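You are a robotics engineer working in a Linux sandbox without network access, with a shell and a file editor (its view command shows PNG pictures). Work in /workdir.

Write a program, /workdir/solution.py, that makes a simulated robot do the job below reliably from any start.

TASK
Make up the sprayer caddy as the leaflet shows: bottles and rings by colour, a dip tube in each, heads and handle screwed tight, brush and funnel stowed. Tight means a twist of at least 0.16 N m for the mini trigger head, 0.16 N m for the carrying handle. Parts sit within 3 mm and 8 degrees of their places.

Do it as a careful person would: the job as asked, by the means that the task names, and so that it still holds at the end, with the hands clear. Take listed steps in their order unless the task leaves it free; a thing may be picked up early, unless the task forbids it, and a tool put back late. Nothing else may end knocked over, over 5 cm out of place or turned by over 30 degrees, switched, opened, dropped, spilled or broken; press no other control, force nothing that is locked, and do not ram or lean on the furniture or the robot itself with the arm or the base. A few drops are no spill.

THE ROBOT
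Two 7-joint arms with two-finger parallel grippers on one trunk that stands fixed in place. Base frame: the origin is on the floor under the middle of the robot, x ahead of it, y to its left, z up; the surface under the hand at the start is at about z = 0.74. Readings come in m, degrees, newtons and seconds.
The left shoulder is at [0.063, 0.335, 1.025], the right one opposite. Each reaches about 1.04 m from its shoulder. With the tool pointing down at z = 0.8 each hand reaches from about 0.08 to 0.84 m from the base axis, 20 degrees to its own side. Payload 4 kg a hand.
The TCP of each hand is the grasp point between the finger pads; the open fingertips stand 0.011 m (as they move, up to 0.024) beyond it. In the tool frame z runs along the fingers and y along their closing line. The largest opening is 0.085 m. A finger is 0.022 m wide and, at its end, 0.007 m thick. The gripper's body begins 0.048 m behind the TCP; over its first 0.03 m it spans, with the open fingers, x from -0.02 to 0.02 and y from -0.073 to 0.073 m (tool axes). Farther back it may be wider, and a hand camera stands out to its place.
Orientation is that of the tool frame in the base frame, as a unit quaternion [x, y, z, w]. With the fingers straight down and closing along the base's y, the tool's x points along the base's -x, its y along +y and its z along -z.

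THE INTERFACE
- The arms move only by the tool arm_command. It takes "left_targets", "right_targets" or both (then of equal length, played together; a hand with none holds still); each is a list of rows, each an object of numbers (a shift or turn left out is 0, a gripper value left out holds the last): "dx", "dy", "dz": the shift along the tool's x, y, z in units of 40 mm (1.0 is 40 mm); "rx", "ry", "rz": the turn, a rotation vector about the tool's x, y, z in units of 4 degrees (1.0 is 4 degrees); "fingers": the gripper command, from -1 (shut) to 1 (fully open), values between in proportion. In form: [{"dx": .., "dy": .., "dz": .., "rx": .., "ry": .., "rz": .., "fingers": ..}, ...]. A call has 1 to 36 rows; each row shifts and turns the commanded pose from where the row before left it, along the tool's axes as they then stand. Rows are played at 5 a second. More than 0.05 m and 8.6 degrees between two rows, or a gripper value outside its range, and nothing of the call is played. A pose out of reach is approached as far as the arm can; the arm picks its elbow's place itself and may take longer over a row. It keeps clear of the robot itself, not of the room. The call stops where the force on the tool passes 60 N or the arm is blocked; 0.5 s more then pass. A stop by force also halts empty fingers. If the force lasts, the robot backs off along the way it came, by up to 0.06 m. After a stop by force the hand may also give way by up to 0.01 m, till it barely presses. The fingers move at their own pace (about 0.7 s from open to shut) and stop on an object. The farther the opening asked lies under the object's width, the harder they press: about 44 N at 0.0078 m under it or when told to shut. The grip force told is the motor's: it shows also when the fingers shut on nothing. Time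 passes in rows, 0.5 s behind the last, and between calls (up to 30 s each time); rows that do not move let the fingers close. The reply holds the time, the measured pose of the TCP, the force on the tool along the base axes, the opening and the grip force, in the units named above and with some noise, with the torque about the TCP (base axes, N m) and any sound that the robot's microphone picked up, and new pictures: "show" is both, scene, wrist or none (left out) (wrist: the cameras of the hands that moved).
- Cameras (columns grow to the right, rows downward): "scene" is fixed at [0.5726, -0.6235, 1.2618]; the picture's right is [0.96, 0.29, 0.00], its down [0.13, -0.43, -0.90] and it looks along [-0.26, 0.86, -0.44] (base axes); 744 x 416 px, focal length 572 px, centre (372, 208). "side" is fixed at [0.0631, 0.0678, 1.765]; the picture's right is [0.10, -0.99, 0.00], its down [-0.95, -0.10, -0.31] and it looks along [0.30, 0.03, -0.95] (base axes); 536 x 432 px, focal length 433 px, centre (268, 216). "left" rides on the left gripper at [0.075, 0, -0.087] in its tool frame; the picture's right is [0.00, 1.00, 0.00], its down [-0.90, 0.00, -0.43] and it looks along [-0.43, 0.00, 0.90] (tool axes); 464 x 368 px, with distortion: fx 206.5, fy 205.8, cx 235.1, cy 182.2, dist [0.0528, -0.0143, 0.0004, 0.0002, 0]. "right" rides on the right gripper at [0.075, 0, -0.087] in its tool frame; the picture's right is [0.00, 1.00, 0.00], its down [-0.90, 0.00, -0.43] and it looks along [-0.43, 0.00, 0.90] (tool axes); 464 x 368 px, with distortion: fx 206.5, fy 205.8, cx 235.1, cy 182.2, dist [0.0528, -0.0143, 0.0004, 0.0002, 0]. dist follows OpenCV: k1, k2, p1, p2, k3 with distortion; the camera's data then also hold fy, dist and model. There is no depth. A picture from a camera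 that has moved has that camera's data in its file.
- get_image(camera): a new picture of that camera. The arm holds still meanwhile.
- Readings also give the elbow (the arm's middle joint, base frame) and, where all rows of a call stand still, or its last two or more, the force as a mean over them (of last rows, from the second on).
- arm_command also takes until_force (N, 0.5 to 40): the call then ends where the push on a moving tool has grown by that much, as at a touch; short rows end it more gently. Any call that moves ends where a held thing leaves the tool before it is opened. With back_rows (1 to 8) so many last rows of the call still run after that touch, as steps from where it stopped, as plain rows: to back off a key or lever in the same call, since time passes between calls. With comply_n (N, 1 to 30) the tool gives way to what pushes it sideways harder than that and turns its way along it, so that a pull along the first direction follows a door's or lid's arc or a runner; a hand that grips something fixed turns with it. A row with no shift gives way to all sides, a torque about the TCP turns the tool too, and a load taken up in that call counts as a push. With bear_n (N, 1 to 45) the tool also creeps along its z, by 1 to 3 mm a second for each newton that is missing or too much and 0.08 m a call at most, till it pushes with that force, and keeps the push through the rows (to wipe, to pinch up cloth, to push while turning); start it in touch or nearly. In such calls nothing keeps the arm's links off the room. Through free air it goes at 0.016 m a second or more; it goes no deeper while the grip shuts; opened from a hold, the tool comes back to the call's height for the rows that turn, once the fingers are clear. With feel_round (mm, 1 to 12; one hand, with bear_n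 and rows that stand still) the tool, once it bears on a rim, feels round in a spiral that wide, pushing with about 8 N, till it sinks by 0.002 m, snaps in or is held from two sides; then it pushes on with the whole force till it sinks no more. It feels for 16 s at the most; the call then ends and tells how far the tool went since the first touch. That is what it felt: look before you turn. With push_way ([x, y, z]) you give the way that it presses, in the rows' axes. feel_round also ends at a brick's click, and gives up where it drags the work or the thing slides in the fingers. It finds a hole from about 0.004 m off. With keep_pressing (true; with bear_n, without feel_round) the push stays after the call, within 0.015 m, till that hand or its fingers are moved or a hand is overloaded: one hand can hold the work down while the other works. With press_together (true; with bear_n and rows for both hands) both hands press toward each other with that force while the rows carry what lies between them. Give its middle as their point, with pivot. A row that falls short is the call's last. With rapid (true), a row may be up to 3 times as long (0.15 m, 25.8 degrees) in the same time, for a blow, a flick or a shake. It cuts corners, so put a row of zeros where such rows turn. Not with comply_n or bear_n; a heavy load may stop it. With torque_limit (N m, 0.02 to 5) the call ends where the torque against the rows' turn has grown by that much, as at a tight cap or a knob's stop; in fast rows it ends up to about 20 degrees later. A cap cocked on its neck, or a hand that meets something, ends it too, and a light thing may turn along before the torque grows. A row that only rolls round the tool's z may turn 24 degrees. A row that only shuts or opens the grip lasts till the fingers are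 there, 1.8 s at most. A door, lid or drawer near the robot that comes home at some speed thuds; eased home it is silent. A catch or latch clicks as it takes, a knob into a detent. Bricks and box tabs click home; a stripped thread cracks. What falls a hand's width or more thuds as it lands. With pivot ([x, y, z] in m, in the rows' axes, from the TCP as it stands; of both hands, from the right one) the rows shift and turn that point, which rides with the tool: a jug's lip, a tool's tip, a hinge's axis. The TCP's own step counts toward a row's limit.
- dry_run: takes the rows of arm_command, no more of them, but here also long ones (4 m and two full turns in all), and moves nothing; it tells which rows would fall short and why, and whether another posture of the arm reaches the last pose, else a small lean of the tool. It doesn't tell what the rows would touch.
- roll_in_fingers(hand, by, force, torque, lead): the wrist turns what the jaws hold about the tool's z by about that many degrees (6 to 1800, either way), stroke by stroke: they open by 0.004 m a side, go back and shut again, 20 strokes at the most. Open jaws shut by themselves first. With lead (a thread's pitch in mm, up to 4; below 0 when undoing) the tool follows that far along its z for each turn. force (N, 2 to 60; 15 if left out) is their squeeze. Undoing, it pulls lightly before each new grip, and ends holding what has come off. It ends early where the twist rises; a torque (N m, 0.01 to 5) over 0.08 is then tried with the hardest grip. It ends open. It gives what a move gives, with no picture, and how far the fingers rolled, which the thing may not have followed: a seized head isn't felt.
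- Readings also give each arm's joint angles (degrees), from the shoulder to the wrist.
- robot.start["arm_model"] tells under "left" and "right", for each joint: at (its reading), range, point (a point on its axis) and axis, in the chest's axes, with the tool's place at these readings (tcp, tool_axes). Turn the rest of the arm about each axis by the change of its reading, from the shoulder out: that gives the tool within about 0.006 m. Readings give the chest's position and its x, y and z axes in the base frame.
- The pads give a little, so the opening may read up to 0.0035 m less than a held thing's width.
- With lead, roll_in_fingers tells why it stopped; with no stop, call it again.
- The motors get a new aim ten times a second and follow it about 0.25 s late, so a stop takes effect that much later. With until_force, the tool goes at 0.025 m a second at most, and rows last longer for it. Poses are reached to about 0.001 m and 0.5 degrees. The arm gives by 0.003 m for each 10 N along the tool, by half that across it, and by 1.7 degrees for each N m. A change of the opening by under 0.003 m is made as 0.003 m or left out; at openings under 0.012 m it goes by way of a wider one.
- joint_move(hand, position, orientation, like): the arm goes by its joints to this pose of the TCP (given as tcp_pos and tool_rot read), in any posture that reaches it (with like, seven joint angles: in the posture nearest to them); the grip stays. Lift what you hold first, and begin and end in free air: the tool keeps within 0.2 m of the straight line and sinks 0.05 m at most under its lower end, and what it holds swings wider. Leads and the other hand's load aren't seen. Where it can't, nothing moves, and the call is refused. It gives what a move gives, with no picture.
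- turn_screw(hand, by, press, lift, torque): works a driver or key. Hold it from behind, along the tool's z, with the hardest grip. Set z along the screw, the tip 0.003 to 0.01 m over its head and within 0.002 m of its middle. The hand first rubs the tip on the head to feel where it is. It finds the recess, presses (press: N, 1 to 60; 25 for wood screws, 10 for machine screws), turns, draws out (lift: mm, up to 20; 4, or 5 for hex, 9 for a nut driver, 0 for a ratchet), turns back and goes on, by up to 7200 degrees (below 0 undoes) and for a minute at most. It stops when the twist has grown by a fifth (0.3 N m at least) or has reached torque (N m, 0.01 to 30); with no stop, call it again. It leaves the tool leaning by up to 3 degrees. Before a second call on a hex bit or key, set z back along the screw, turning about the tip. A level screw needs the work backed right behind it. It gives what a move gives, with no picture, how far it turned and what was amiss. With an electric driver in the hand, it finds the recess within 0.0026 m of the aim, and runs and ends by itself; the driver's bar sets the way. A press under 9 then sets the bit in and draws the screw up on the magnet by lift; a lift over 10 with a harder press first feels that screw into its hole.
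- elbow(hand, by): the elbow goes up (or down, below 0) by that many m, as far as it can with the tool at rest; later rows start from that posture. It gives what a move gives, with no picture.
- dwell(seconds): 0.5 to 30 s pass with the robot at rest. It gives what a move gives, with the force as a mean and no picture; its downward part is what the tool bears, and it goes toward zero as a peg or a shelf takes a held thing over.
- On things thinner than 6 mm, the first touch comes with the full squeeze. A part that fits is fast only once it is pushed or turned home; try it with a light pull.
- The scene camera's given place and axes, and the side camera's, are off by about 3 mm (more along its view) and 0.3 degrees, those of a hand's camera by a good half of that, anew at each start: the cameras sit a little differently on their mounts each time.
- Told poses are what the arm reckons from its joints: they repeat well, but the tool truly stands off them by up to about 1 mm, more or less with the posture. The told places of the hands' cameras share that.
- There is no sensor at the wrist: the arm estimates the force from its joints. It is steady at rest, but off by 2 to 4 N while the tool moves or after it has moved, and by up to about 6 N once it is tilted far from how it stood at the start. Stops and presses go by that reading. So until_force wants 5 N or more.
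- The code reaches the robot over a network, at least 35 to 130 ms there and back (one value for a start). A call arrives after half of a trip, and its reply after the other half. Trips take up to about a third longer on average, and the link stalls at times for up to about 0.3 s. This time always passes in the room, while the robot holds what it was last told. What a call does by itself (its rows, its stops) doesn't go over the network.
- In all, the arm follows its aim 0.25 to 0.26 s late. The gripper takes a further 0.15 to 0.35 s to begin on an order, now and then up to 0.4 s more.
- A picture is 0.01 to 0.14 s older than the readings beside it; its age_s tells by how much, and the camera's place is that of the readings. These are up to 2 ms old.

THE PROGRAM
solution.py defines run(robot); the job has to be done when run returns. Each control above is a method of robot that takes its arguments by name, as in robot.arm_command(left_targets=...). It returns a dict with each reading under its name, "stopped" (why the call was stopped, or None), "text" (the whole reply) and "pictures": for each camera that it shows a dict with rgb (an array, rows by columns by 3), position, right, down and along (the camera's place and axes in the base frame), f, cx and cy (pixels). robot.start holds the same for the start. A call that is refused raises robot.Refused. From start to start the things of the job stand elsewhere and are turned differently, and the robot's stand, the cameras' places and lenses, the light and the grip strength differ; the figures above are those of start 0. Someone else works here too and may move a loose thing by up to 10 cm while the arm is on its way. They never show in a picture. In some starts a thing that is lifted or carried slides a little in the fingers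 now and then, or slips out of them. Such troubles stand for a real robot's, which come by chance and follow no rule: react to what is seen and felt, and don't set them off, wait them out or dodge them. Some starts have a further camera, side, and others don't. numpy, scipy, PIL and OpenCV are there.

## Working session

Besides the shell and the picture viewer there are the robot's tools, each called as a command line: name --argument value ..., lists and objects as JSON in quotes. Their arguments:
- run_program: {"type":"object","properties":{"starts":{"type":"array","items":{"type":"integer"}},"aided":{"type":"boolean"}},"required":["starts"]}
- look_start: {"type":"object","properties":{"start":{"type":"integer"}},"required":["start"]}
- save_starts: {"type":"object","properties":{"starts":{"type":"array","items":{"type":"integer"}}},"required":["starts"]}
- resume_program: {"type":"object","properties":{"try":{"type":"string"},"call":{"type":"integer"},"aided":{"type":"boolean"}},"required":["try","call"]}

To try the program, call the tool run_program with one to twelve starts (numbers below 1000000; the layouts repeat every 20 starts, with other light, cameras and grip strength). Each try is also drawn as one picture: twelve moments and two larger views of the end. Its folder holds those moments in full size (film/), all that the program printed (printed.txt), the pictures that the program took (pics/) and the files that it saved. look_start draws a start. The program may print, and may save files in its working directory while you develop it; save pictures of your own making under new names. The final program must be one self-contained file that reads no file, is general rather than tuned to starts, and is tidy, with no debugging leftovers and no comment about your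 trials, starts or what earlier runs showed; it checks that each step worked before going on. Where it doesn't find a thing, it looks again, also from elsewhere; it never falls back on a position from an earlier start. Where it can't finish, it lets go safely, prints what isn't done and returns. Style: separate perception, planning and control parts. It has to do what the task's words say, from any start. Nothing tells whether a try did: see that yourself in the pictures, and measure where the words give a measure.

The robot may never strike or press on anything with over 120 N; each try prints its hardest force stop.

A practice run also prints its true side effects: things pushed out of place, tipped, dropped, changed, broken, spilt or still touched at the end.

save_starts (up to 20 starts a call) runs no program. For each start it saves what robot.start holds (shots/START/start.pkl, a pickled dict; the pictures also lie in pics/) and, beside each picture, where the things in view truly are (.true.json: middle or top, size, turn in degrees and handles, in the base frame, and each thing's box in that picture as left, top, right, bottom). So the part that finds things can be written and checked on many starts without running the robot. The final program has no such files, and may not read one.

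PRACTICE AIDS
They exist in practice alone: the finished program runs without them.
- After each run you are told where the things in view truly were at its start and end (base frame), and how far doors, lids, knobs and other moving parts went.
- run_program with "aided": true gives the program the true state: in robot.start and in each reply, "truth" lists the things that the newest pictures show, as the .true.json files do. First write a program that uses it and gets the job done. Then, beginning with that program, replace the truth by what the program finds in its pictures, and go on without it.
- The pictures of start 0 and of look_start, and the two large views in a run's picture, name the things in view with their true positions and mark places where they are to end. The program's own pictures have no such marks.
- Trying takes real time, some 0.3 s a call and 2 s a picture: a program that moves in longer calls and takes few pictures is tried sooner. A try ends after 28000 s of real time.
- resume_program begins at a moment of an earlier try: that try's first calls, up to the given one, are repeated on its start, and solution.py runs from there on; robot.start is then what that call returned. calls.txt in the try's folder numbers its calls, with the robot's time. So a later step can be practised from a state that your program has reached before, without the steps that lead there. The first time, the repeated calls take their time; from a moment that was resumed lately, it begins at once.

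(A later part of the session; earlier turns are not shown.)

```bash
cd /workdir && awk '/FIT handle/{f=1} f' runs/024_start2/log.txt | grep -E "   \. " | tail -62 | cut -c1-230; ls runs/024_start2/; cat runs/024_start2/printed.txt | tail -30
```

```text
603s c306 u63    . arm_c l 4 {'bear_n': 18.0} [0.5644 0.1416 0.934 ] F [-3.9, 2.1, 17.8] Mz 0.03 w 0.018 33.7 q [ 11  38 -16  76  11  68  -4]
604s c307 u63    . arm_c l 5 {'bear_n': 18.0} [0.5646 0.142  0.9339] F [-5.2, 3.6, 18.6] Mz 0.12 w 0.018 33.6 q [ 10  38 -19  76  12  68   4]
604s c307 u63     . off [0.1 0.5 5.9]
606s c308 u64    . arm_c l 5 {'bear_n': 18.0} [0.5649 0.1424 0.9338] F [-3.2, 4.3, 17.5] Mz 0.07 w 0.018 33.3 q [  9  38 -21  76  14  68  13]
606s c308 u64     . off [0.4 0.9 6.1]
608s c309 u64    . arm_c l 5 {'bear_n': 18.0} [0.5654 0.1427 0.9337] F [-2.8, 3.4, 18.2] Mz 0.07 w 0.018 33.3 q [  7  38 -24  76  16  68  22]
608s c309 u64     . off [0.9 1.2 5.8]
609s c310 u64    . arm_c l 5 {'bear_n': 18.0} [0.5661 0.1432 0.9338] F [-1.4, 3.8, 18.2] Mz -0.03 w 0.018 33.7 q [  6  39 -26  76  17  69  31]
609s c310 u64     . off [1.6 1.6 6.2]
611s c311 u64    . arm_c l 5 {'bear_n': 18.0} [0.5665 0.1434 0.9338] F [0.9, 4.6, 18.2] Mz -0.05 w 0.018 33.0 q [  5  39 -28  76  19  69  40]
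611s c311 u64     . off [1.9 1.8 6.1]
613s c312 u64    . arm_c l 5 {'bear_n': 18.0} [0.5668 0.1434 0.9335] F [-0.5, 2.5, 18.0] Mz 0.08 w 0.018 33.2 q [  4  40 -31  76  21  70  48]
613s c312 u64     . off [2.2 1.8 5.8]
614s c313 u64    . arm_c l 5 {'bear_n': 18.0} [0.5672 0.1435 0.9335] F [1.1, 2.8, 18.9] Mz 0.11 w 0.018 33.9 q [  2  40 -33  76  22  70  57]
614s c313 u64     . off [2.6 1.9 6. ]
616s c314 u64    . arm_c l 5 {'bear_n': 18.0} [0.5678 0.1434 0.9335] F [0.5, 3.0, 17.1] Mz 0.06 w 0.018 33.1 q [  1  41 -36  76  24  70  66]
616s c314 u64     . off [3.1 1.8 6.3]
618s c315 u64    . arm_c l 5 {'bear_n': 18.0} [0.5681 0.1432 0.9335] F [4.1, 3.1, 17.8] Mz 0.0 w 0.018 33.4 q [  0  42 -38  76  26  70  75]
618s c315 u64     . off [3.4 1.6 5.7]
619s c316 u64    . arm_c l 5 {'bear_n': 18.0} [0.5684 0.1428 0.9333] F [2.6, 3.3, 18.6] Mz 0.01 w 0.018 33.4 q [ -1  42 -40  76  28  71  83]
619s c316 u64     . off [3.7 1.2 5.8]
621s c317 u64    . arm_c l 5 {'bear_n': 18.0} [0.5689 0.1425 0.9332] F [4.5, 3.4, 15.8] Mz 0.08 w 0.018 33.2 q [ -2  43 -42  76  29  72  92]
621s c317 u64     . off [4.2 1.  6.1]
622s c318 u64    . arm_c l 5 {'bear_n': 18.0} [0.569  0.1421 0.9332] F [6.9, 2.2, 18.0] Mz 0.15 w 0.018 33.2 q [ -3  44 -45  75  31  72 101]
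622s c318 u64     . off [4.2 0.6 5.3]
624s c319 u64    . arm_c l 5 {'bear_n': 18.0} [0.5692 0.1416 0.9331] F [7.6, 1.1, 17.3] Mz 0.13 w 0.018 33.3 q [ -4  44 -47  75  33  73 110]
624s c319 u64     . off [4.4 0.1 5.9]
626s c320 u64    . arm_c l 5 {'bear_n': 18.0} [0.5695 0.1412 0.9332] F [5.7, 1.4, 19.4] Mz 0.16 w 0.018 33.1 q [ -5  45 -49  75  34  74 119]
626s c320 u64     . off [ 4.7 -0.3  5.9]
627s c321 u64    . arm_c l 5 {'bear_n': 18.0} [0.5696 0.1407 0.9331] F [7.4, 0.0, 17.9] Mz 0.09 w 0.018 33.6 q [ -5  46 -51  75  36  74 127]
627s c321 u64     . off [ 4.8 -0.7  6.4]
629s c322 u64    . arm_c l 5 {'bear_n': 18.0} [0.5694 0.1403 0.933 ] F [6.1, 1.4, 18.7] Mz -0.04 w 0.018 33.4 q [ -6  47 -54  75  38  75 136]
629s c322 u64     . off [ 4.6 -1.1  5.9]
631s c323 u64    . arm_c l 5 {'bear_n': 18.0} [0.5693 0.1399 0.9329] F [5.5, -0.5, 18.0] Mz -0.08 w 0.018 33.1 q [ -7  48 -56  75  40  76 145]
631s c323 u64     . off [ 4.5 -1.5  6.2]
632s c324 u64    . arm_c l 5 {'bear_n': 18.0} [0.5691 0.1395 0.9331] F [4.6, -0.8, 18.2] Mz 0.04 w 0.018 32.9 q [ -7  49 -58  75  41  77 154]
632s c324 u64     . off [ 4.3 -1.9  6.2]
633s c325 u64    . arm_c l 1  [0.5691 0.1394 0.9331] F [-0.4, 1.9, 9.3] Mz -0.02 w 0.018 33.8 q [ -7  49 -58  75  41  77 154]
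635s c326 u64    . arm_c l 1  [0.5691 0.1396 0.9329] F [-1.4, 1.3, -0.9] Mz -0.01 w 0.0852 0.1 q [ -7  49 -58  75  41  77 154]
636s c327 u64    . arm_c l 1  [0.5642 0.1425 0.9263] F [0.1, 1.0, -0.2] Mz 0.07 w 0.0852 0.0 q [ -8  49 -58  76  41  76 154]
636s c327 u64     . off [-0.4  1.1 -6.8]
642s c328 u64    . arm_c l 24  [0.5648 0.1405 0.9331] F [1.3, -0.9, 0.5] Mz 0.0 w 0.0852 0.0 q [ 12  38 -15  76   9  68  -4]
643s c329 u64    . arm_c l 1  [0.5651 0.141  0.933 ] F [2.7, 1.6, -0.8] Mz -0.01 w 0.018 33.3 q [ 12  38 -15  76  10  68  -4]
645s c330 u64    . arm_c l 4 {'bear_n': 18.0} [0.5653 0.1413 0.9332] F [-1.4, 3.2, 17.3] Mz -0.01 w 0.018 33.3 q [ 12  38 -14  76  10  68  -4]
646s c331 u64    . arm_c l 5 {'bear_n': 18.0} [0.5655 0.1415 0.9331] F [-4.1, 5.4, 17.8] Mz 0.14 w 0.018 32.8 q [ 11  38 -17  76  11  68   5]
646s c331 u64     . off [0.9 0.4 5.7]
648s c332 u64    . arm_c l 5 {'bear_n': 18.0} [0.5657 0.1418 0.9331] F [-3.7, 4.9, 18.2] Mz 0.15 w 0.018 33.0 q [ 10  38 -19  76  13  68  14]
648s c332 u64     . off [1.1 0.7 6. ]
650s c333 u64    . arm_c l 5 {'bear_n': 18.0} [0.5658 0.142  0.9327] F [-3.2, 6.1, 17.3] Mz 0.28 w 0.018 32.5 q [  8  38 -22  76  14  68  22]
650s c333 u64     . off [1.3 0.8 5.7]
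651s c334 u64    . arm_c l 5 {'bear_n': 18.0} [0.5661 0.1422 0.9327] F [-3.1, 4.3, 18.7] Mz 0.35 w 0.018 32.9 q [  7  39 -24  76  16  69  31]
651s c334 u64     . off [1.6 1.  5.8]
653s c335 u64    . arm_c l 4 {'bear_n': 18.0} [0.5662 0.1421 0.9326] F [-1.6, 3.1, 17.2] Mz 1.06 w 0.0184 34.1 q [  7  39 -25  76  17  69  34]
653s c335 u64     . off [1.7 0.9 6.1]
654s c336 u64    . arm_c l 3 {'bear_n': 18.0} [0.5663 0.1419 0.9324] F [-0.2, 2.3, 17.7] Mz 1.2 w 0.0196 38.2 q [  6  39 -26  76  17  69  37]
654s c336 u64     . off [1.8 0.7 5.5]
655s c337 u64    . arm_c l 1  [0.5669 0.1417 0.9326] F [-0.1, 1.3, 9.1] Mz 1.0 w 0.0196 37.7 q [  6  39 -26  76  17  69  37]
656s c338 u64    . arm_c l 1  [0.5676 0.1417 0.9323] F [0.2, 0.6, 0.0] Mz 0.08 w 0.03 0.1 q [  6  39 -26  75  17  69  37]
659s c339 u64    . arm_c l 5 {'until_force': 12.0} [0.5671 0.1408 0.9709] F [0.3, 0.4, -0.9] Mz -0.17 w 0.03 0.0 q [  6  38 -27  71  16  75  40]
659s c339 u64     . off [-0.4 -0.8 -6.4]
660s c340 u64    . arm_c l 2  [0.5671 0.141  0.9704] F [0.4, 0.4, -0.9] Mz -0.17 w 0.03 0.0 q [  6  38 -27  71  16  75  40]
663s c342 u65    . arm_c l 12  [0.5605 0.3446 1.4208] F [0.9, -0.2, -1.3] Mz -0.08 w 0.03 0.0 q [-18   1 -15  55  -2  74   2]
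calls.txt
cp
film
film.png
log.txt
ov
pics
printed.txt
solution.py
views.pkl
663s Not done: bottle at the yellow pocket, bottle at the red pocket, bottle at the blue pocket, ring at the yellow pocket, ring at the red pocket, ring at 
sim 663 cpu 65 real 1133 calls 342 mem 167
```

```bash
cd /workdir && for s in 0 2 5 7; do echo "== $s"; awk '/TAKE handle/{f=1} f' runs/024_start$s/log.txt | grep -v "    \. " | grep -vE "wind (9|10)\.|recheck (bottle|ring|head|tube|rack|board|funnel|brush)" | grep -v "   \. " | cut -c1-200; done
```

```text
== 0
510s c302 u52 TAKE handle left tilt 3 w14 at [0.5541 0.4092 0.7748] cost 0.04 open 0.028 rise 0.016 0.0015
518s c306 u52  recheck yellow ring True m-0.55 s0.32 d[0. 0. 0.] r[0. 0. 0.] truth-est [-0.3 -0.7 -0.5] tilt 0 v46 
518s c306 u52  recheck handle True m0.39 s0.85 d[0. 0. 0.] r[0. 0. 0.]  v46 ov55
524s c309 u52  recheck handle True m0.46 s0.68 d[-1.1  3.6  3.8] r[-1.9  2.6  0.1]  v47 ov56
526s c312 u53  recheck handle True m0.48 s0.72 d[-0.   0.2 -0.1] r[ 0.   0.5 -0.1]  v48 ov57
534s c318 u53  load handle m0.38 s0.81 d[ 0.4 -1.   1.6] r[-0.7  0.9  0.3] [-76.   -1.   19.6]  v49  px1.7 ov58
534s c318 u53 HANDOVER handle right [0.4125 0.0348 0.9553] 0.17
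554s c327 u53  offered handle m-0.12 s0.65 d[ 0.7 -1.8  0.1] r[-6.8 -0.  -0.2] v51 ov59
568s c335 u54  load handle m0.15 s0.70 d[-0.   0.2  0.2] r[-0.1 -0.5 -0.3] [ -0.    0.2 155.6]  v52  px1.2 ov60
568s c335 u54 FIT handle right tilt 1 w16 at [0.4484 0.1662 0.9366] cost 0.09 open 0.030 rise 0.015
568s c335 u54 REFUSED joint_move it found no way there; nothing moved
576s c339 u54  recheck caddy True m0.16 s0.68 d[-2.4  3.   0. ] r[ 0.  -0.   0.6] truth-est [ 2.4 -0.9  0. ] tilt 0 v53 
576s c339 u54  aim [0.4446 0.1689 0.781 ] d[0. 0. 0.] r[0. 0. 0.] ov61
583s c343 u54  recheck caddy True m0.35 s0.70 d[0.8 0.2 0. ] r[0.  0.  0.1] truth-est [ 1.6 -1.1  0. ] tilt 0 v54 
583s c343 u54  load handle m0.20 s0.72 d[-0.8  1.2  0.2] r[-0.1 -0.5 -0.1] [ -0.8   1.2 155.6]  v54 SLID px1.6 ov62
583s c343 u54  aim [0.4454 0.1691 0.781 ] d[0. 0. 0.] r[0. 0. 0.] ov63
588s c345 u54  in: handle True calls 2 d[-0.5 -0.   1.7] r[ 0.  -0.   0.3] seat [0.4454 0.1691 0.781 ]
591s c346 u54   wind 39.9 twist 0.2 w0.018
599s c347 u54   wind 250.0 twist 0.09 w0.018
600s c348 u54   wind 20.0 twist 0.19 w0.018
618s c354 u54   wind 179.9 twist 0.06 w0.018
635s c360 u55   wind 170.1 twist 0.01 w0.018
652s c369 u55   wind 5.3 twist -0.01 w0.018
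740s c420 u56   wind 4.7 twist 0.23 w0.018
743s c422 u56   wind 8.2 twist 1.31 w0.0185
745s c423 u56   wind 2.9 twist 1.38 w0.0195
745s c423 u56  tight handle from 120 turned 1090 spin 110
746s c424 u56   wind 4.6 twist 1.59 w0.0215
752s c429 u57  recheck caddy False m-0.75 s0.25 d[0. 0. 0.] r[0. 0. 0.] truth-est [-1.4  5.9  0. ] tilt 0 v55 ov64
752s c429 u57 PRINT Not where it was: caddy.
757s c430 u57 PRINT Not done: bottle at the yellow pocket, bottle at the red pocket, bottle at the blue pocket, ring at the yellow pocket, ring at the red pocket, ring at the blue pocket, tube at the 
== 2
352s c186 u52 TAKE handle left tilt 3 w14 at [0.6469 0.3828 0.7754] cost 0.11 open 0.028 rise 0.016 -0.001
371s c192 u52  recheck handle True m0.27 s0.80 d[0. 0. 0.] r[0. 0. 0.]  v37 ov47
378s c195 u52  recheck handle True m0.37 s0.73 d[-1.9  1.2  3.1] r[-2.3 -1.7 -0.8]  v38 ov48
380s c198 u53  recheck handle True m0.40 s0.76 d[ 0.   0.  -0.2] r[ 0.4 -0.4  0. ]  v39 ov49
388s c204 u53  load handle m0.38 s0.84 d[ 0.6 -1.8  1.4] r[-0.2  0.9  0.4] [-75.4  -1.8  19.4]  v40  px2.4 ov50
388s c204 u55 PUTAWAY handle
388s c204 u55 SETDOWN handle left tilt 5 w14 at [0.6252 0.3526 0.772 ] cost 0.01 open 0.028 rise 0.015
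405s c210 u55  load handle m0.39 s0.82 d[ 0.3 -1.4  1.6] r[-0.2  0.9  0.3] [-75.7  -1.4  19.6]  v42  px0.5 ov51
413s c214 u60 TAKE handle right tilt 33 w14 at [0.6332 0.3195 0.7703] cost 1.31 open 0.022 rise 0.016 -0.001
430s c219 u60  recheck handle True m0.48 s0.85 d[0. 0. 0.] r[0. 0. 0.]  v43 ov52
435s c222 u60  recheck handle True m0.55 s0.73 d[ 1.7 -1.   2.8] r[0.1 0.6 0.1]  v44 ov53
437s c225 u60  recheck handle True m0.57 s0.72 d[-0.  -0.1  0.2] r[-0.  0. -0.]  v45 ov54
445s c231 u61  load handle m0.42 s0.77 d[0.6 1.4 1.3] r[-0.1 -0.1 -0.4] [-45.4   1.4   2. ]  v46  px2.4 ov55
445s c231 u61 HANDOVER handle left [ 0.4558 -0.0459  0.9465] 0.15
460s c240 u61  offered handle m0.28 s0.67 d[-0.5 -1.9  2.3] r[-0.7  0.1  0.1] v48 ov56
474s c248 u61  load handle m0.39 s0.73 d[-0.   0.1 -0.4] r[-0.2 -0.4 -0.2] [ -0.    0.1 155.1]  v49  px0.7 ov57
474s c248 u61 FIT handle left tilt 0 w16 at [0.5672 0.1412 0.9361] cost 0.01 open 0.030 rise 0.015
485s c253 u62  recheck caddy True m-0.07 s0.76 d[-1.6 -1.1  0. ] r[-0.   0.  -0.3] truth-est [2.1 1.3 0. ] tilt 0 v50 
485s c253 u62  aim [0.5649 0.1407 0.781 ] d[0. 0. 0.] r[0. 0. 0.] ov58
492s c257 u62  recheck caddy True m0.22 s0.81 d[0.  0.1 0. ] r[ 0. -0.  0.] truth-est [2.1 1.2 0. ] tilt 0 v51 
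492s c257 u62  load handle m0.32 s0.77 d[-0.5 -0.8 -0.4] r[-0.  -0.7 -0.2] [ -0.5  -0.8 155. ]  v51  px0.9 ov59
492s c257 u62  aim [0.5649 0.1408 0.781 ] d[0. 0. 0.] r[0. 0. 0.] ov60
496s c259 u62  in: handle True calls 2 d[-0.   1.1  0.5] r[-0.2  0.1 -0.2] seat [0.5649 0.1408 0.781 ]
499s c260 u62   wind 39.5 twist 0.2 w0.018
507s c261 u62   wind 250.1 twist 0.07 w0.018
509s c262 u62   wind 39.8 twist 0.13 w0.018
526s c268 u62   wind 179.7 twist 0.11 w0.018
544s c274 u63   wind 150.6 twist 0.02 w0.018
653s c335 u64   wind 3.9 twist 1.06 w0.0184
654s c336 u64   wind 2.5 twist 1.2 w0.0196
654s c336 u64  tight handle from -165 turned 1085 spin -170
660s c341 u65  recheck caddy True m0.39 s0.84 d[ 2.  -2.1  0. ] r[-0.   0.  -4.6] truth-est [1.1 1.3 0. ] tilt 0 v52 
660s c341 u65  inspect handle False m0.36 s0.75 d[ 0.4 -1.9  3.6] r[-0.2  0.1 -0. ]  v52 ov61
660s c341 u65 DONE handle
660s c341 u65 CHECKPOINT 341
663s c342 u65 PRINT Not done: bottle at the yellow pocket, bottle at the red pocket, bottle at the blue pocket, ring at the yellow pocket, ring at the red pocket, ring at the blue pocket, tube at the 
== 5
377s c206 u47 TAKE handle left tilt 15 w14 at [0.648  0.3198 0.7756] cost 0.02 open 0.028 rise 0.016 0.0015
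386s c212 u47  recheck handle True m0.38 s0.92 d[0. 0. 0.] r[0. 0. 0.]  v40 ov49
393s c215 u47  recheck handle True m0.58 s0.68 d[ 1.6  2.4 -5.8] r[1.9 0.  0.4]  v41 ov50
395s c218 u47  recheck handle True m0.63 s0.68 d[ 0.3 -1.5  2.9] r[-0.8 -0.4 -0. ]  v42 ov51
403s c224 u47  load handle m0.48 s0.69 d[ 0.7 -0.9  0.3] r[0.  0.1 0.2] [70.4 -0.9 -8.2]  v43  px2.4 ov52
403s c224 u48 HANDOVER handle right [0.52   0.0576 0.9334] 0.18
421s c235 u48  offered handle m0.02 s0.77 d[-14.4   5.6   5.7] r[0.5 0.5 0.3] v45 ov53
436s c243 u48  load handle m0.23 s0.69 d[-0.6  0.6  1.4] r[-0.  -0.5 -0.8] [ -0.6   0.6 156.8]  v46  px1.5 ov54
436s c243 u48 FIT handle right tilt 0 w16 at [0.5397 0.0853 0.9378] cost 0.01 open 0.030 rise 0.015
436s c243 u48  aim [0.5389 0.0858 0.781 ] d[0. 0. 0.] r[0. 0. 0.] []
436s c243 u48 REFUSED joint_move it found no way there; nothing moved
449s c248 u48  recheck caddy True m0.34 s0.84 d[-1.5  1.3  0. ] r[-0. -0. -0.] truth-est [ 1.6 -1.1  0. ] tilt 0 v47 
449s c248 u49  load handle m0.23 s0.75 d[-35.1  -1.   -4.6] r[  0.6 -15.2  -0.9] [-35.1  -1.  150.9]  v47 SLID px17.4 ov55
449s c248 u49  aim [0.5374 0.0871 0.781 ] d[0. 0. 0.] r[0. 0. 0.] ov56
451s c251 u49  recheck caddy True m0.36 s0.69 d[-0. -0.  0.] r[0. 0. 0.] truth-est [-1.4 -0.1  0. ] tilt 0 v48 
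451s c251 u49  load handle m0.41 s0.80 d[-11.   -0.2  -0.8] r[-0.5 -6.3  0.8] [-46.1  -1.2 150.1]  v48 SLID px6.4 ov57
451s c251 u49  aim [0.5374 0.0871 0.781 ] d[0. 0. 0.] r[0. 0. 0.] ov58
454s c254 u49  recheck caddy True m0.28 s0.71 d[-3.1  0.1  0. ] r[-0.  -0.   0.1] truth-est [ 0.8 -0.2  0. ] tilt 0 v49 
454s c254 u49  load handle m0.38 s0.83 d[ 2.6 -0.2  1.3] r[0.1 1.4 0.1] [-43.5  -1.4 151.4]  v49  px1.4 ov59
454s c254 u49  aim [0.5342 0.0872 0.781 ] d[0. 0. 0.] r[0. 0. 0.] ov60
473s c276 u49  in: handle False calls 21 d[-2.5  0.6 11.4] r[ 1.8 -2.6 -0.7] seat [0.5342 0.0872 0.781 ]
474s c277 u49 PRINT Trouble: the handle does not go in.
476s c279 u49 FIT handle right tilt 20 w16 at [0.542  0.0793 0.9382] cost 0.04 open 0.030 rise 0.015
476s c279 u49  aim [0.5342 0.0872 0.781 ] d[0. 0. 0.] r[0. 0. 0.] []
477s c280 u50 PRINT Trouble: no free route for the right hand.
480s c282 u50 FIT handle right tilt 20 w16 at [0.537  0.0765 0.9382] cost 0.06 open 0.030 rise 0.015
480s c282 u54  aim [0.5342 0.0872 0.781 ] d[0. 0. 0.] r[0. 0. 0.] []
486s c283 u55 PRINT Trouble: no free route for the right hand.
489s c285 u55 FIT handle right tilt 20 w16 at [0.5313 0.0766 0.9382] cost 0.10 open 0.030 rise 0.015
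489s c285 u60  aim [0.5342 0.0872 0.781 ] d[0. 0. 0.] r[0. 0. 0.] []
495s c286 u60 REFUSED joint_move it found no way there; nothing moved
505s c291 u60  recheck caddy True m0.17 s0.88 d[0.8 1.7 0. ] r[-0.   0.   0.1] truth-est [-0.  -1.9  0. ] tilt 0 v50 
505s c291 u61  load handle m0.18 s0.80 d[ 5.6 -0.6  4.7] r[ 0.1  4.8 -0. ] [-40.5  -1.8 154.8]  v50 SLID px3.8 ov61
505s c291 u61  aim [0.535  0.0889 0.781 ] d[0. 0. 0.] r[0. 0. 0.] ov62
508s c294 u61  recheck caddy True m0.25 s0.89 d[-0.1 -0.   0. ] r[ 0.  0. -0.] truth-est [ 0.1 -1.9  0. ] tilt 0 v51 
508s c294 u61  load handle m0.20 s0.81 d[ 0.1 -0.   0.9] r[0.  0.4 0.1] [-40.4  -1.9 155.6]  v51  px0.4 ov63
508s c294 u61  aim [0.5349 0.0889 0.781 ] d[0. 0. 0.] r[0. 0. 0.] ov64
534s c315 u61  in: handle False calls 21 d[ 1.1 -1.4 18.2] r[-0.2 -0.3  0. ] seat [0.5349 0.0889 0.781 ]
538s c316 u61 PRINT Trouble: the handle does not go in.
540s c318 u61 PUTAWAY handle
540s c318 u61 SETDOWN handle right tilt 16 w16 at [0.3706 0.3453 0.9007] cost 0.38 open 0.030 rise 0.015
550s c324 u61  load handle m0.23 s0.77 d[-0.9  0.1  0.7] r[ 0.   0.2 -0.1] [-41.3  -1.7 155.5]  v53  px0.7 ov65
558s c328 u61 TAKE handle left tilt 0 w16 at [0.37   0.35   0.8954] cost 0.07 open 0.030 rise 0.016 0.0015
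567s c333 u62  recheck handle True m0.28 s0.65 d[-3.3 -2.   0. ] r[0. 0. 0.]  v54 ov66
569s c336 u62  recheck handle True m0.50 s0.66 d[0.1 0.  0. ] r[ 0. -0.  0.]  v55 ov67
577s c342 u62  load handle m0.40 s0.56 d[ 0.4  1.  -0.3] r[ 0.1  0.6 -0.3] [  0.3   1.  155. ]  v56  px1.9 ov68
577s c342 u62 FIT handle left tilt 1 w16 at [0.5343 0.0899 0.936 ] cost 0.01 open 0.030 rise 0.015
582s c346 u62  recheck caddy True m0.05 s0.72 d[ 2.  -1.5  0. ] r[ 0.  -0.   0.2] truth-est [-2.  -0.4  0. ] tilt 0 v57 
582s c346 u62  aim [0.537  0.0874 0.781 ] d[0. 0. 0.] r[0. 0. 0.] ov69
589s c350 u62  recheck caddy True m0.24 s0.74 d[-0.4 -0.4  0. ] r[-0.  0.  0.] truth-est [-1.6  0.   0. ] tilt 0 v58 
589s c350 u62  load handle m0.30 s0.79 d[-0.1  0.8 -4.4] r[ 0.1 -0.  -0.6] [ -0.3   0.8 150.9]  v58 SLID px2.2 ov70
589s c350 u62  aim [0.5366 0.087  0.781 ] d[0. 0. 0.] r[0. 0. 0.] ov71
591s c353 u63  recheck caddy True m0.27 s0.75 d[-0.2 -0.2  0. ] r[-0.  0. -0.] truth-est [-1.4  0.2  0. ] tilt 0 v59 
591s c353 u63  load handle m0.32 s0.77 d[ 0.2 -0.1 -0.1] r[-0.1  0.   0.1] [ -0.1   0.7 150.8]  v59  px0.3 ov72
591s c353 u63  aim [0.5364 0.0868 0.781 ] d[0. 0. 0.] r[0. 0. 0.] ov73
595s c355 u63  in: handle True calls 2 d[-0.4 -1.2  1.1] r[-0.  -0.4 -0.2] seat [0.5364 0.0868 0.781 ]
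598s c356 u63   wind 39.8 twist 0.16 w0.018
605s c357 u63   wind 249.7 twist 0.07 w0.018
608s c358 u63   wind 60.2 twist 0.11 w0.018
627s c364 u63   wind 179.7 twist 0.15 w0.018
643s c370 u63   wind 130.8 twist 0.16 w0.018
749s c431 u65   wind 3.9 twist 1.03 w0.0195
750s c432 u65   wind 2.6 twist 1.11 w0.0207
750s c432 u65  tight handle from -150 turned 1086 spin -156
756s c437 u65  recheck caddy True m0.37 s0.78 d[ 1.2 -2.   0. ] r[-0.   0.  -4.4] truth-est [0.4 1.2 0. ] tilt 0 v60 
756s c437 u65  inspect handle True m0.32 s0.74 d[ 0.4 -1.9  2.3] r[-1.3  0.2 -0. ]  v60 ov74
756s c437 u65 DONE handle
756s c437 u65 CHECKPOINT 437
760s c438 u65 PRINT Not done: bottle at the yellow pocket, bottle at the red pocket, bottle at the blue pocket, ring at the yellow pocket, ring at the red pocket, ring at the blue pocket, tube at the 
== 7
536s c297 u56 TAKE handle left tilt 17 w14 at [0.6534 0.4067 0.7726] cost 0.06 open 0.028 rise 0.016 0.0015
548s c303 u56  recheck handle True m0.49 s0.78 d[0. 0. 0.] r[0. 0. 0.]  v46 ov54
554s c306 u56  recheck handle True m0.51 s0.75 d[ 0.8 -0.1  2.2] r[-0.4  0.4  0. ]  v47 ov55
562s c312 u56  load handle m0.50 s0.77 d[0.6 1.  1.5] r[ 0.  -0.9 -0.4] [-68.7   1.   -6.2]  v48  px2.6 ov56
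562s c312 u58 SETDOWN handle left tilt 16 w14 at [0.6335 0.3171 0.7731] cost 0.03 open 0.028 rise 0.015
568s c316 u59  recheck caddy True m0.15 s0.91 d[1.  1.3 0. ] r[-0.   0.  -0.2] truth-est [-0.6 -1.5  0. ] tilt 0 v49 
568s c316 u59  recheck yellow bottle True m0.09 s0.63 d[-0.4 -0.4  0. ] r[-0.  -0.   0.2] truth-est [-0.4 -0.9 -0.5] tilt 0 v49 
576s c319 u59  load handle m0.50 s0.82 d[-0.6  0.8  4.7] r[ 0.3  0.7 -0.1] [-69.9   0.8  -3. ]  v50 SLID px2.0 ov57
585s c323 u61 TAKE handle left tilt 5 w14 at [0.6637 0.3337 0.7701] cost 0.14 open 0.028 rise 0.016 0.0015
590s c327 u61  recheck handle True m0.37 s0.70 d[0. 0. 0.] r[0. 0. 0.]  v51 ov58
597s c330 u62  recheck handle True m0.56 s0.67 d[ 0.1 -0.   2.5] r[-0.8 -0.  -0.1]  v52 ov59
605s c336 u62  load handle m0.35 s0.82 d[0.8 0.7 0.9] r[0.3 0.5 0. ] [-100.7    0.7   19.7]  v53  px1.9 ov60
605s c336 u63 SETDOWN handle left tilt 89 w14 at [0.4051 0.1543 0.8409] cost 0.79 open 0.028 rise 0.015
617s c344 u63  load handle m0.36 s0.83 d[0.3 0.8 1.1] r[0.5 0.3 0. ] [-101.2    0.8   19.9]  v55  px0.3 ov61
625s c348 u63 TAKE handle left tilt 0 w16 at [0.415  0.17   0.8954] cost 0.14 open 0.030 rise 0.016 0.0015
639s c354 u63  recheck handle True m0.36 s0.77 d[0.9 1.9 0. ] r[-0.   0.   0.5]  v56 ov62
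643s c357 u64  recheck handle True m0.62 s0.72 d[ 0.1 -0.1  0. ] r[ 0. -0. -0.]  v57 ov63
651s c363 u64  load handle m0.34 s0.70 d[ 1.  -1.5 -4.7] r[ 0.1  0.2 -0.3] [  0.8  -1.5 150.6]  v58 SLID px3.1 ov64
651s c363 u64 FIT handle left tilt 1 w16 at [0.568  0.1433 0.9316] cost 0.00 open 0.030 rise 0.015
662s c367 u64  recheck caddy True m0.08 s0.65 d[0.3 0.1 0. ] r[-0.   0.   0.1] truth-est [-0.9 -1.6  0. ] tilt 0 v59 
662s c367 u64  aim [0.5679 0.1436 0.781 ] d[0. 0. 0.] r[0. 0. 0.] ov65
669s c371 u64  recheck caddy True m0.39 s0.73 d[ 0.1 -0.   0. ] r[ 0. -0. -0.] truth-est [-1.  -1.6  0. ] tilt 0 v60 
669s c371 u64  load handle m0.24 s0.72 d[-1.6  2.   0.8] r[-0.3 -0.4  0.3] [ -0.8   0.5 151.4]  v60 SLID px2.2 ov66
669s c371 u64  aim [0.568  0.1436 0.781 ] d[0. 0. 0.] r[0. 0. 0.] ov67
673s c373 u64  in: handle True calls 2 d[0.  0.6 0.2] r[ 0.1  0.2 -0.1] seat [0.568  0.1436 0.781 ]
676s c374 u65   wind 39.8 twist 0.0 w0.018
684s c375 u65   wind 249.8 twist 0.15 w0.018
686s c376 u65   wind 40.3 twist 0.07 w0.018
703s c382 u65   wind 179.6 twist 0.23 w0.018
719s c388 u65   wind 150.7 twist 0.01 w0.018
828s c449 u67   wind 3.8 twist 1.02 w0.0187
829s c450 u67   wind 2.6 twist 1.14 w0.0199
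829s c450 u67  tight handle from 45 turned 1085 spin 40
836s c455 u67  recheck caddy True m0.20 s0.74 d[1.5 1.7 0. ] r[ 0.   0.  -5.3] truth-est [-1.5 -1.2  0. ] tilt 0 v61 
836s c455 u67  inspect handle True m0.34 s0.72 d[-0.2 -1.9  3. ] r[-0.2  0.2 -0. ]  v61 ov68
836s c455 u67 DONE handle
836s c455 u67 CHECKPOINT 455
840s c456 u67 PRINT Not done: bottle at the yellow pocket, bottle at the red pocket, bottle at the blue pocket, ring at the yellow pocket, ring at the red pocket, ring at the blue pocket, tube at the 
```

```bash
cd /workdir && for s in 2 7; do echo "== $s"; awk '/ in: handle True/{f=1} f' runs/024_start$s/log.txt | grep -E "   \. arm" | grep -E "bear" | awk 'NR<8 || NR%6==0' | cut -c1-170; grep -B3 " in: handle True" runs/024_start$s/log.txt | cut -c1-200; done
```

```text
== 2
499s c260 u62    . arm_c l 8 {'bear_n': 12, 'torque_limit': 0.35} [0.5662 0.1412 0.9363] F [-4.2, 5.4, 12.7] Mz 0.2 w 0.018 37.2 q [  17   37   -6   75    4   68 -100]
507s c261 u62    . arm_c l 36 {'bear_n': 12, 'torque_limit': 0.35} [0.5661 0.1417 0.9355] F [0.6, 2.0, 12.2] Mz 0.07 w 0.018 37.1 q [ -9  50 -62  74  43  80 124]
509s c262 u62    . arm_c l 8 {'bear_n': 12, 'torque_limit': 0.35} [0.5662 0.1414 0.9353] F [-2.1, 3.1, 12.2] Mz 0.13 w 0.018 36.9 q [-10  54 -69  74  49  84 160]
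526s c268 u62    . arm_c l 26 {'bear_n': 12, 'torque_limit': 0.35} [0.5675 0.1408 0.9343] F [4.6, -1.0, 12.2] Mz 0.11 w 0.018 31.3 q [-10  53 -66  74  48  82 160]
544s c274 u63    . arm_c l 23 {'bear_n': 12, 'torque_limit': 0.35} [0.5682 0.1405 0.934 ] F [4.5, 1.0, 11.3] Mz 0.02 w 0.018 36.1 q [ -7  49 -58  75  41  78 135]
546s c275 u63    . arm_c l 5 {'bear_n': 18.0} [0.5681 0.1404 0.934 ] F [3.6, 2.1, 18.5] Mz 0.1 w 0.018 36.4 q [ -8  50 -60  75  43  78 144]
547s c276 u63    . arm_c l 5 {'bear_n': 18.0} [0.5679 0.1404 0.934 ] F [4.1, 0.8, 17.0] Mz 0.09 w 0.018 35.7 q [ -9  50 -62  75  44  79 153]
567s c286 u63    . arm_c l 5 {'bear_n': 18.0} [0.5663 0.1429 0.934 ] F [-1.6, 6.5, 17.5] Mz 0.05 w 0.018 32.7 q [  5  40 -28  76  19  69  30]
577s c292 u63    . arm_c l 5 {'bear_n': 18.0} [0.5687 0.1426 0.9334] F [2.4, 6.4, 20.6] Mz 0.01 w 0.018 32.8 q [ -2  43 -42  75  29  72  82]
587s c298 u63    . arm_c l 5 {'bear_n': 18.0} [0.5695 0.1407 0.9334] F [8.3, 2.0, 18.7] Mz 0.05 w 0.018 33.2 q [ -7  48 -56  75  39  76 136]
608s c309 u64    . arm_c l 5 {'bear_n': 18.0} [0.5654 0.1427 0.9337] F [-2.8, 3.4, 18.2] Mz 0.07 w 0.018 33.3 q [  7  38 -24  76  16  68  22]
618s c315 u64    . arm_c l 5 {'bear_n': 18.0} [0.5681 0.1432 0.9335] F [4.1, 3.1, 17.8] Mz 0.0 w 0.018 33.4 q [  0  42 -38  76  26  70  75]
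627s c321 u64    . arm_c l 5 {'bear_n': 18.0} [0.5696 0.1407 0.9331] F [7.4, 0.0, 17.9] Mz 0.09 w 0.018 33.6 q [ -5  46 -51  75  36  74 127]
648s c332 u64    . arm_c l 5 {'bear_n': 18.0} [0.5657 0.1418 0.9331] F [-3.7, 4.9, 18.2] Mz 0.15 w 0.018 33.0 q [ 10  38 -19  76  13  68  14]
493s c258 u62    . arm_c l 1 {'until_force': 12.0} [0.5667 0.1395 0.9483] F [-0.1, 0.4, 0.0] Mz 0.18 w 0.018 36.8 q [  22   36    3   73   -1   71 -135]
496s c259 u62    . arm_c l 13 {'until_force': 7.0} [0.5663 0.1411 0.9365] F [-0.5, 3.7, 4.5] Mz 0.13 w 0.018 37.1 q [  22   37    3   75   -1   69 -135]
496s c259 u62     . off [-0.   1.1  3.5]
496s c259 u62  in: handle True calls 2 d[-0.   1.1  0.5] r[-0.2  0.1 -0.2] seat [0.5649 0.1408 0.781 ]
== 7
676s c374 u65    . arm_c l 8 {'bear_n': 12, 'torque_limit': 0.35} [0.5674 0.1445 0.9325] F [1.1, 1.1, 12.2] Mz 0.0 w 0.018 30.7 q [ 16  37  -7  76   5  67 -96]
684s c375 u65    . arm_c l 36 {'bear_n': 12, 'torque_limit': 0.35} [0.5662 0.1429 0.9315] F [-2.3, 4.0, 12.3] Mz 0.15 w 0.018 31.2 q [ -9  51 -62  74  44  80 126]
686s c376 u65    . arm_c l 8 {'bear_n': 12, 'torque_limit': 0.35} [0.5666 0.1438 0.9314] F [-1.7, 4.6, 11.8] Mz 0.07 w 0.018 31.0 q [-10  55 -70  74  50  83 163]
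703s c382 u65    . arm_c l 26 {'bear_n': 12, 'torque_limit': 0.35} [0.5679 0.1432 0.9313] F [-2.0, 1.0, 12.9] Mz 0.23 w 0.018 26.7 q [-10  53 -67  75  48  81 164]
719s c388 u65    . arm_c l 23 {'bear_n': 12, 'torque_limit': 0.35} [0.5675 0.1434 0.9315] F [1.4, -0.6, 11.8] Mz 0.01 w 0.018 30.5 q [ -8  49 -58  75  41  78 139]
721s c389 u65    . arm_c l 5 {'bear_n': 18.0} [0.5674 0.1434 0.9315] F [-0.4, 0.2, 18.4] Mz 0.06 w 0.018 30.7 q [ -8  50 -60  75  42  78 148]
723s c390 u65    . arm_c l 5 {'bear_n': 18.0} [0.5676 0.1436 0.9314] F [1.3, -2.0, 18.0] Mz 0.15 w 0.018 30.2 q [ -9  51 -62  75  44  79 157]
742s c400 u65    . arm_c l 5 {'bear_n': 18.0} [0.5676 0.1431 0.9311] F [-4.3, 0.7, 18.8] Mz 0.24 w 0.018 29.8 q [  5  40 -28  75  19  69  34]
752s c406 u65    . arm_c l 5 {'bear_n': 18.0} [0.5676 0.1433 0.9306] F [-3.9, 0.8, 18.6] Mz 0.04 w 0.018 30.4 q [ -2  43 -42  76  29  72  86]
761s c412 u66    . arm_c l 5 {'bear_n': 18.0} [0.5678 0.1433 0.9303] F [-3.3, 0.6, 17.7] Mz 0.1 w 0.018 28.8 q [ -7  48 -55  75  39  76 139]
783s c423 u66    . arm_c l 5 {'bear_n': 18.0} [0.5678 0.1431 0.9295] F [-5.2, 2.6, 18.5] Mz 0.2 w 0.018 28.7 q [  7  39 -24  76  16  68  26]
793s c429 u66    . arm_c l 5 {'bear_n': 18.0} [0.5679 0.1431 0.9288] F [-4.6, 2.4, 17.5] Mz 0.05 w 0.018 28.1 q [  0  42 -38  76  26  71  78]
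803s c435 u66    . arm_c l 5 {'bear_n': 18.0} [0.5681 0.1433 0.9285] F [-3.3, 2.9, 18.9] Mz 0.08 w 0.018 27.8 q [ -6  47 -52  75  37  75 131]
823s c446 u67    . arm_c l 5 {'bear_n': 18.0} [0.5674 0.1439 0.9285] F [-6.8, 2.5, 17.9] Mz 0.12 w 0.018 32.4 q [ 10  38 -19  76  13  67  18]
670s c372 u64    . arm_c l 1 {'until_force': 12.0} [0.567  0.1434 0.944 ] F [0.4, 1.2, -2.1] Mz 0.07 w 0.018 30.8 q [  21   36    2   75   -1   69 -132]
673s c373 u64    . arm_c l 13 {'until_force': 7.0} [0.5669 0.1441 0.9326] F [-0.1, 4.5, 3.8] Mz 0.12 w 0.018 31.0 q [  21   36    2   76   -1   67 -132]
673s c373 u64     . off [0.  0.6 3.2]
673s c373 u64  in: handle True calls 2 d[0.  0.6 0.2] r[ 0.1  0.2 -0.1] seat [0.568  0.1436 0.781 ]
```

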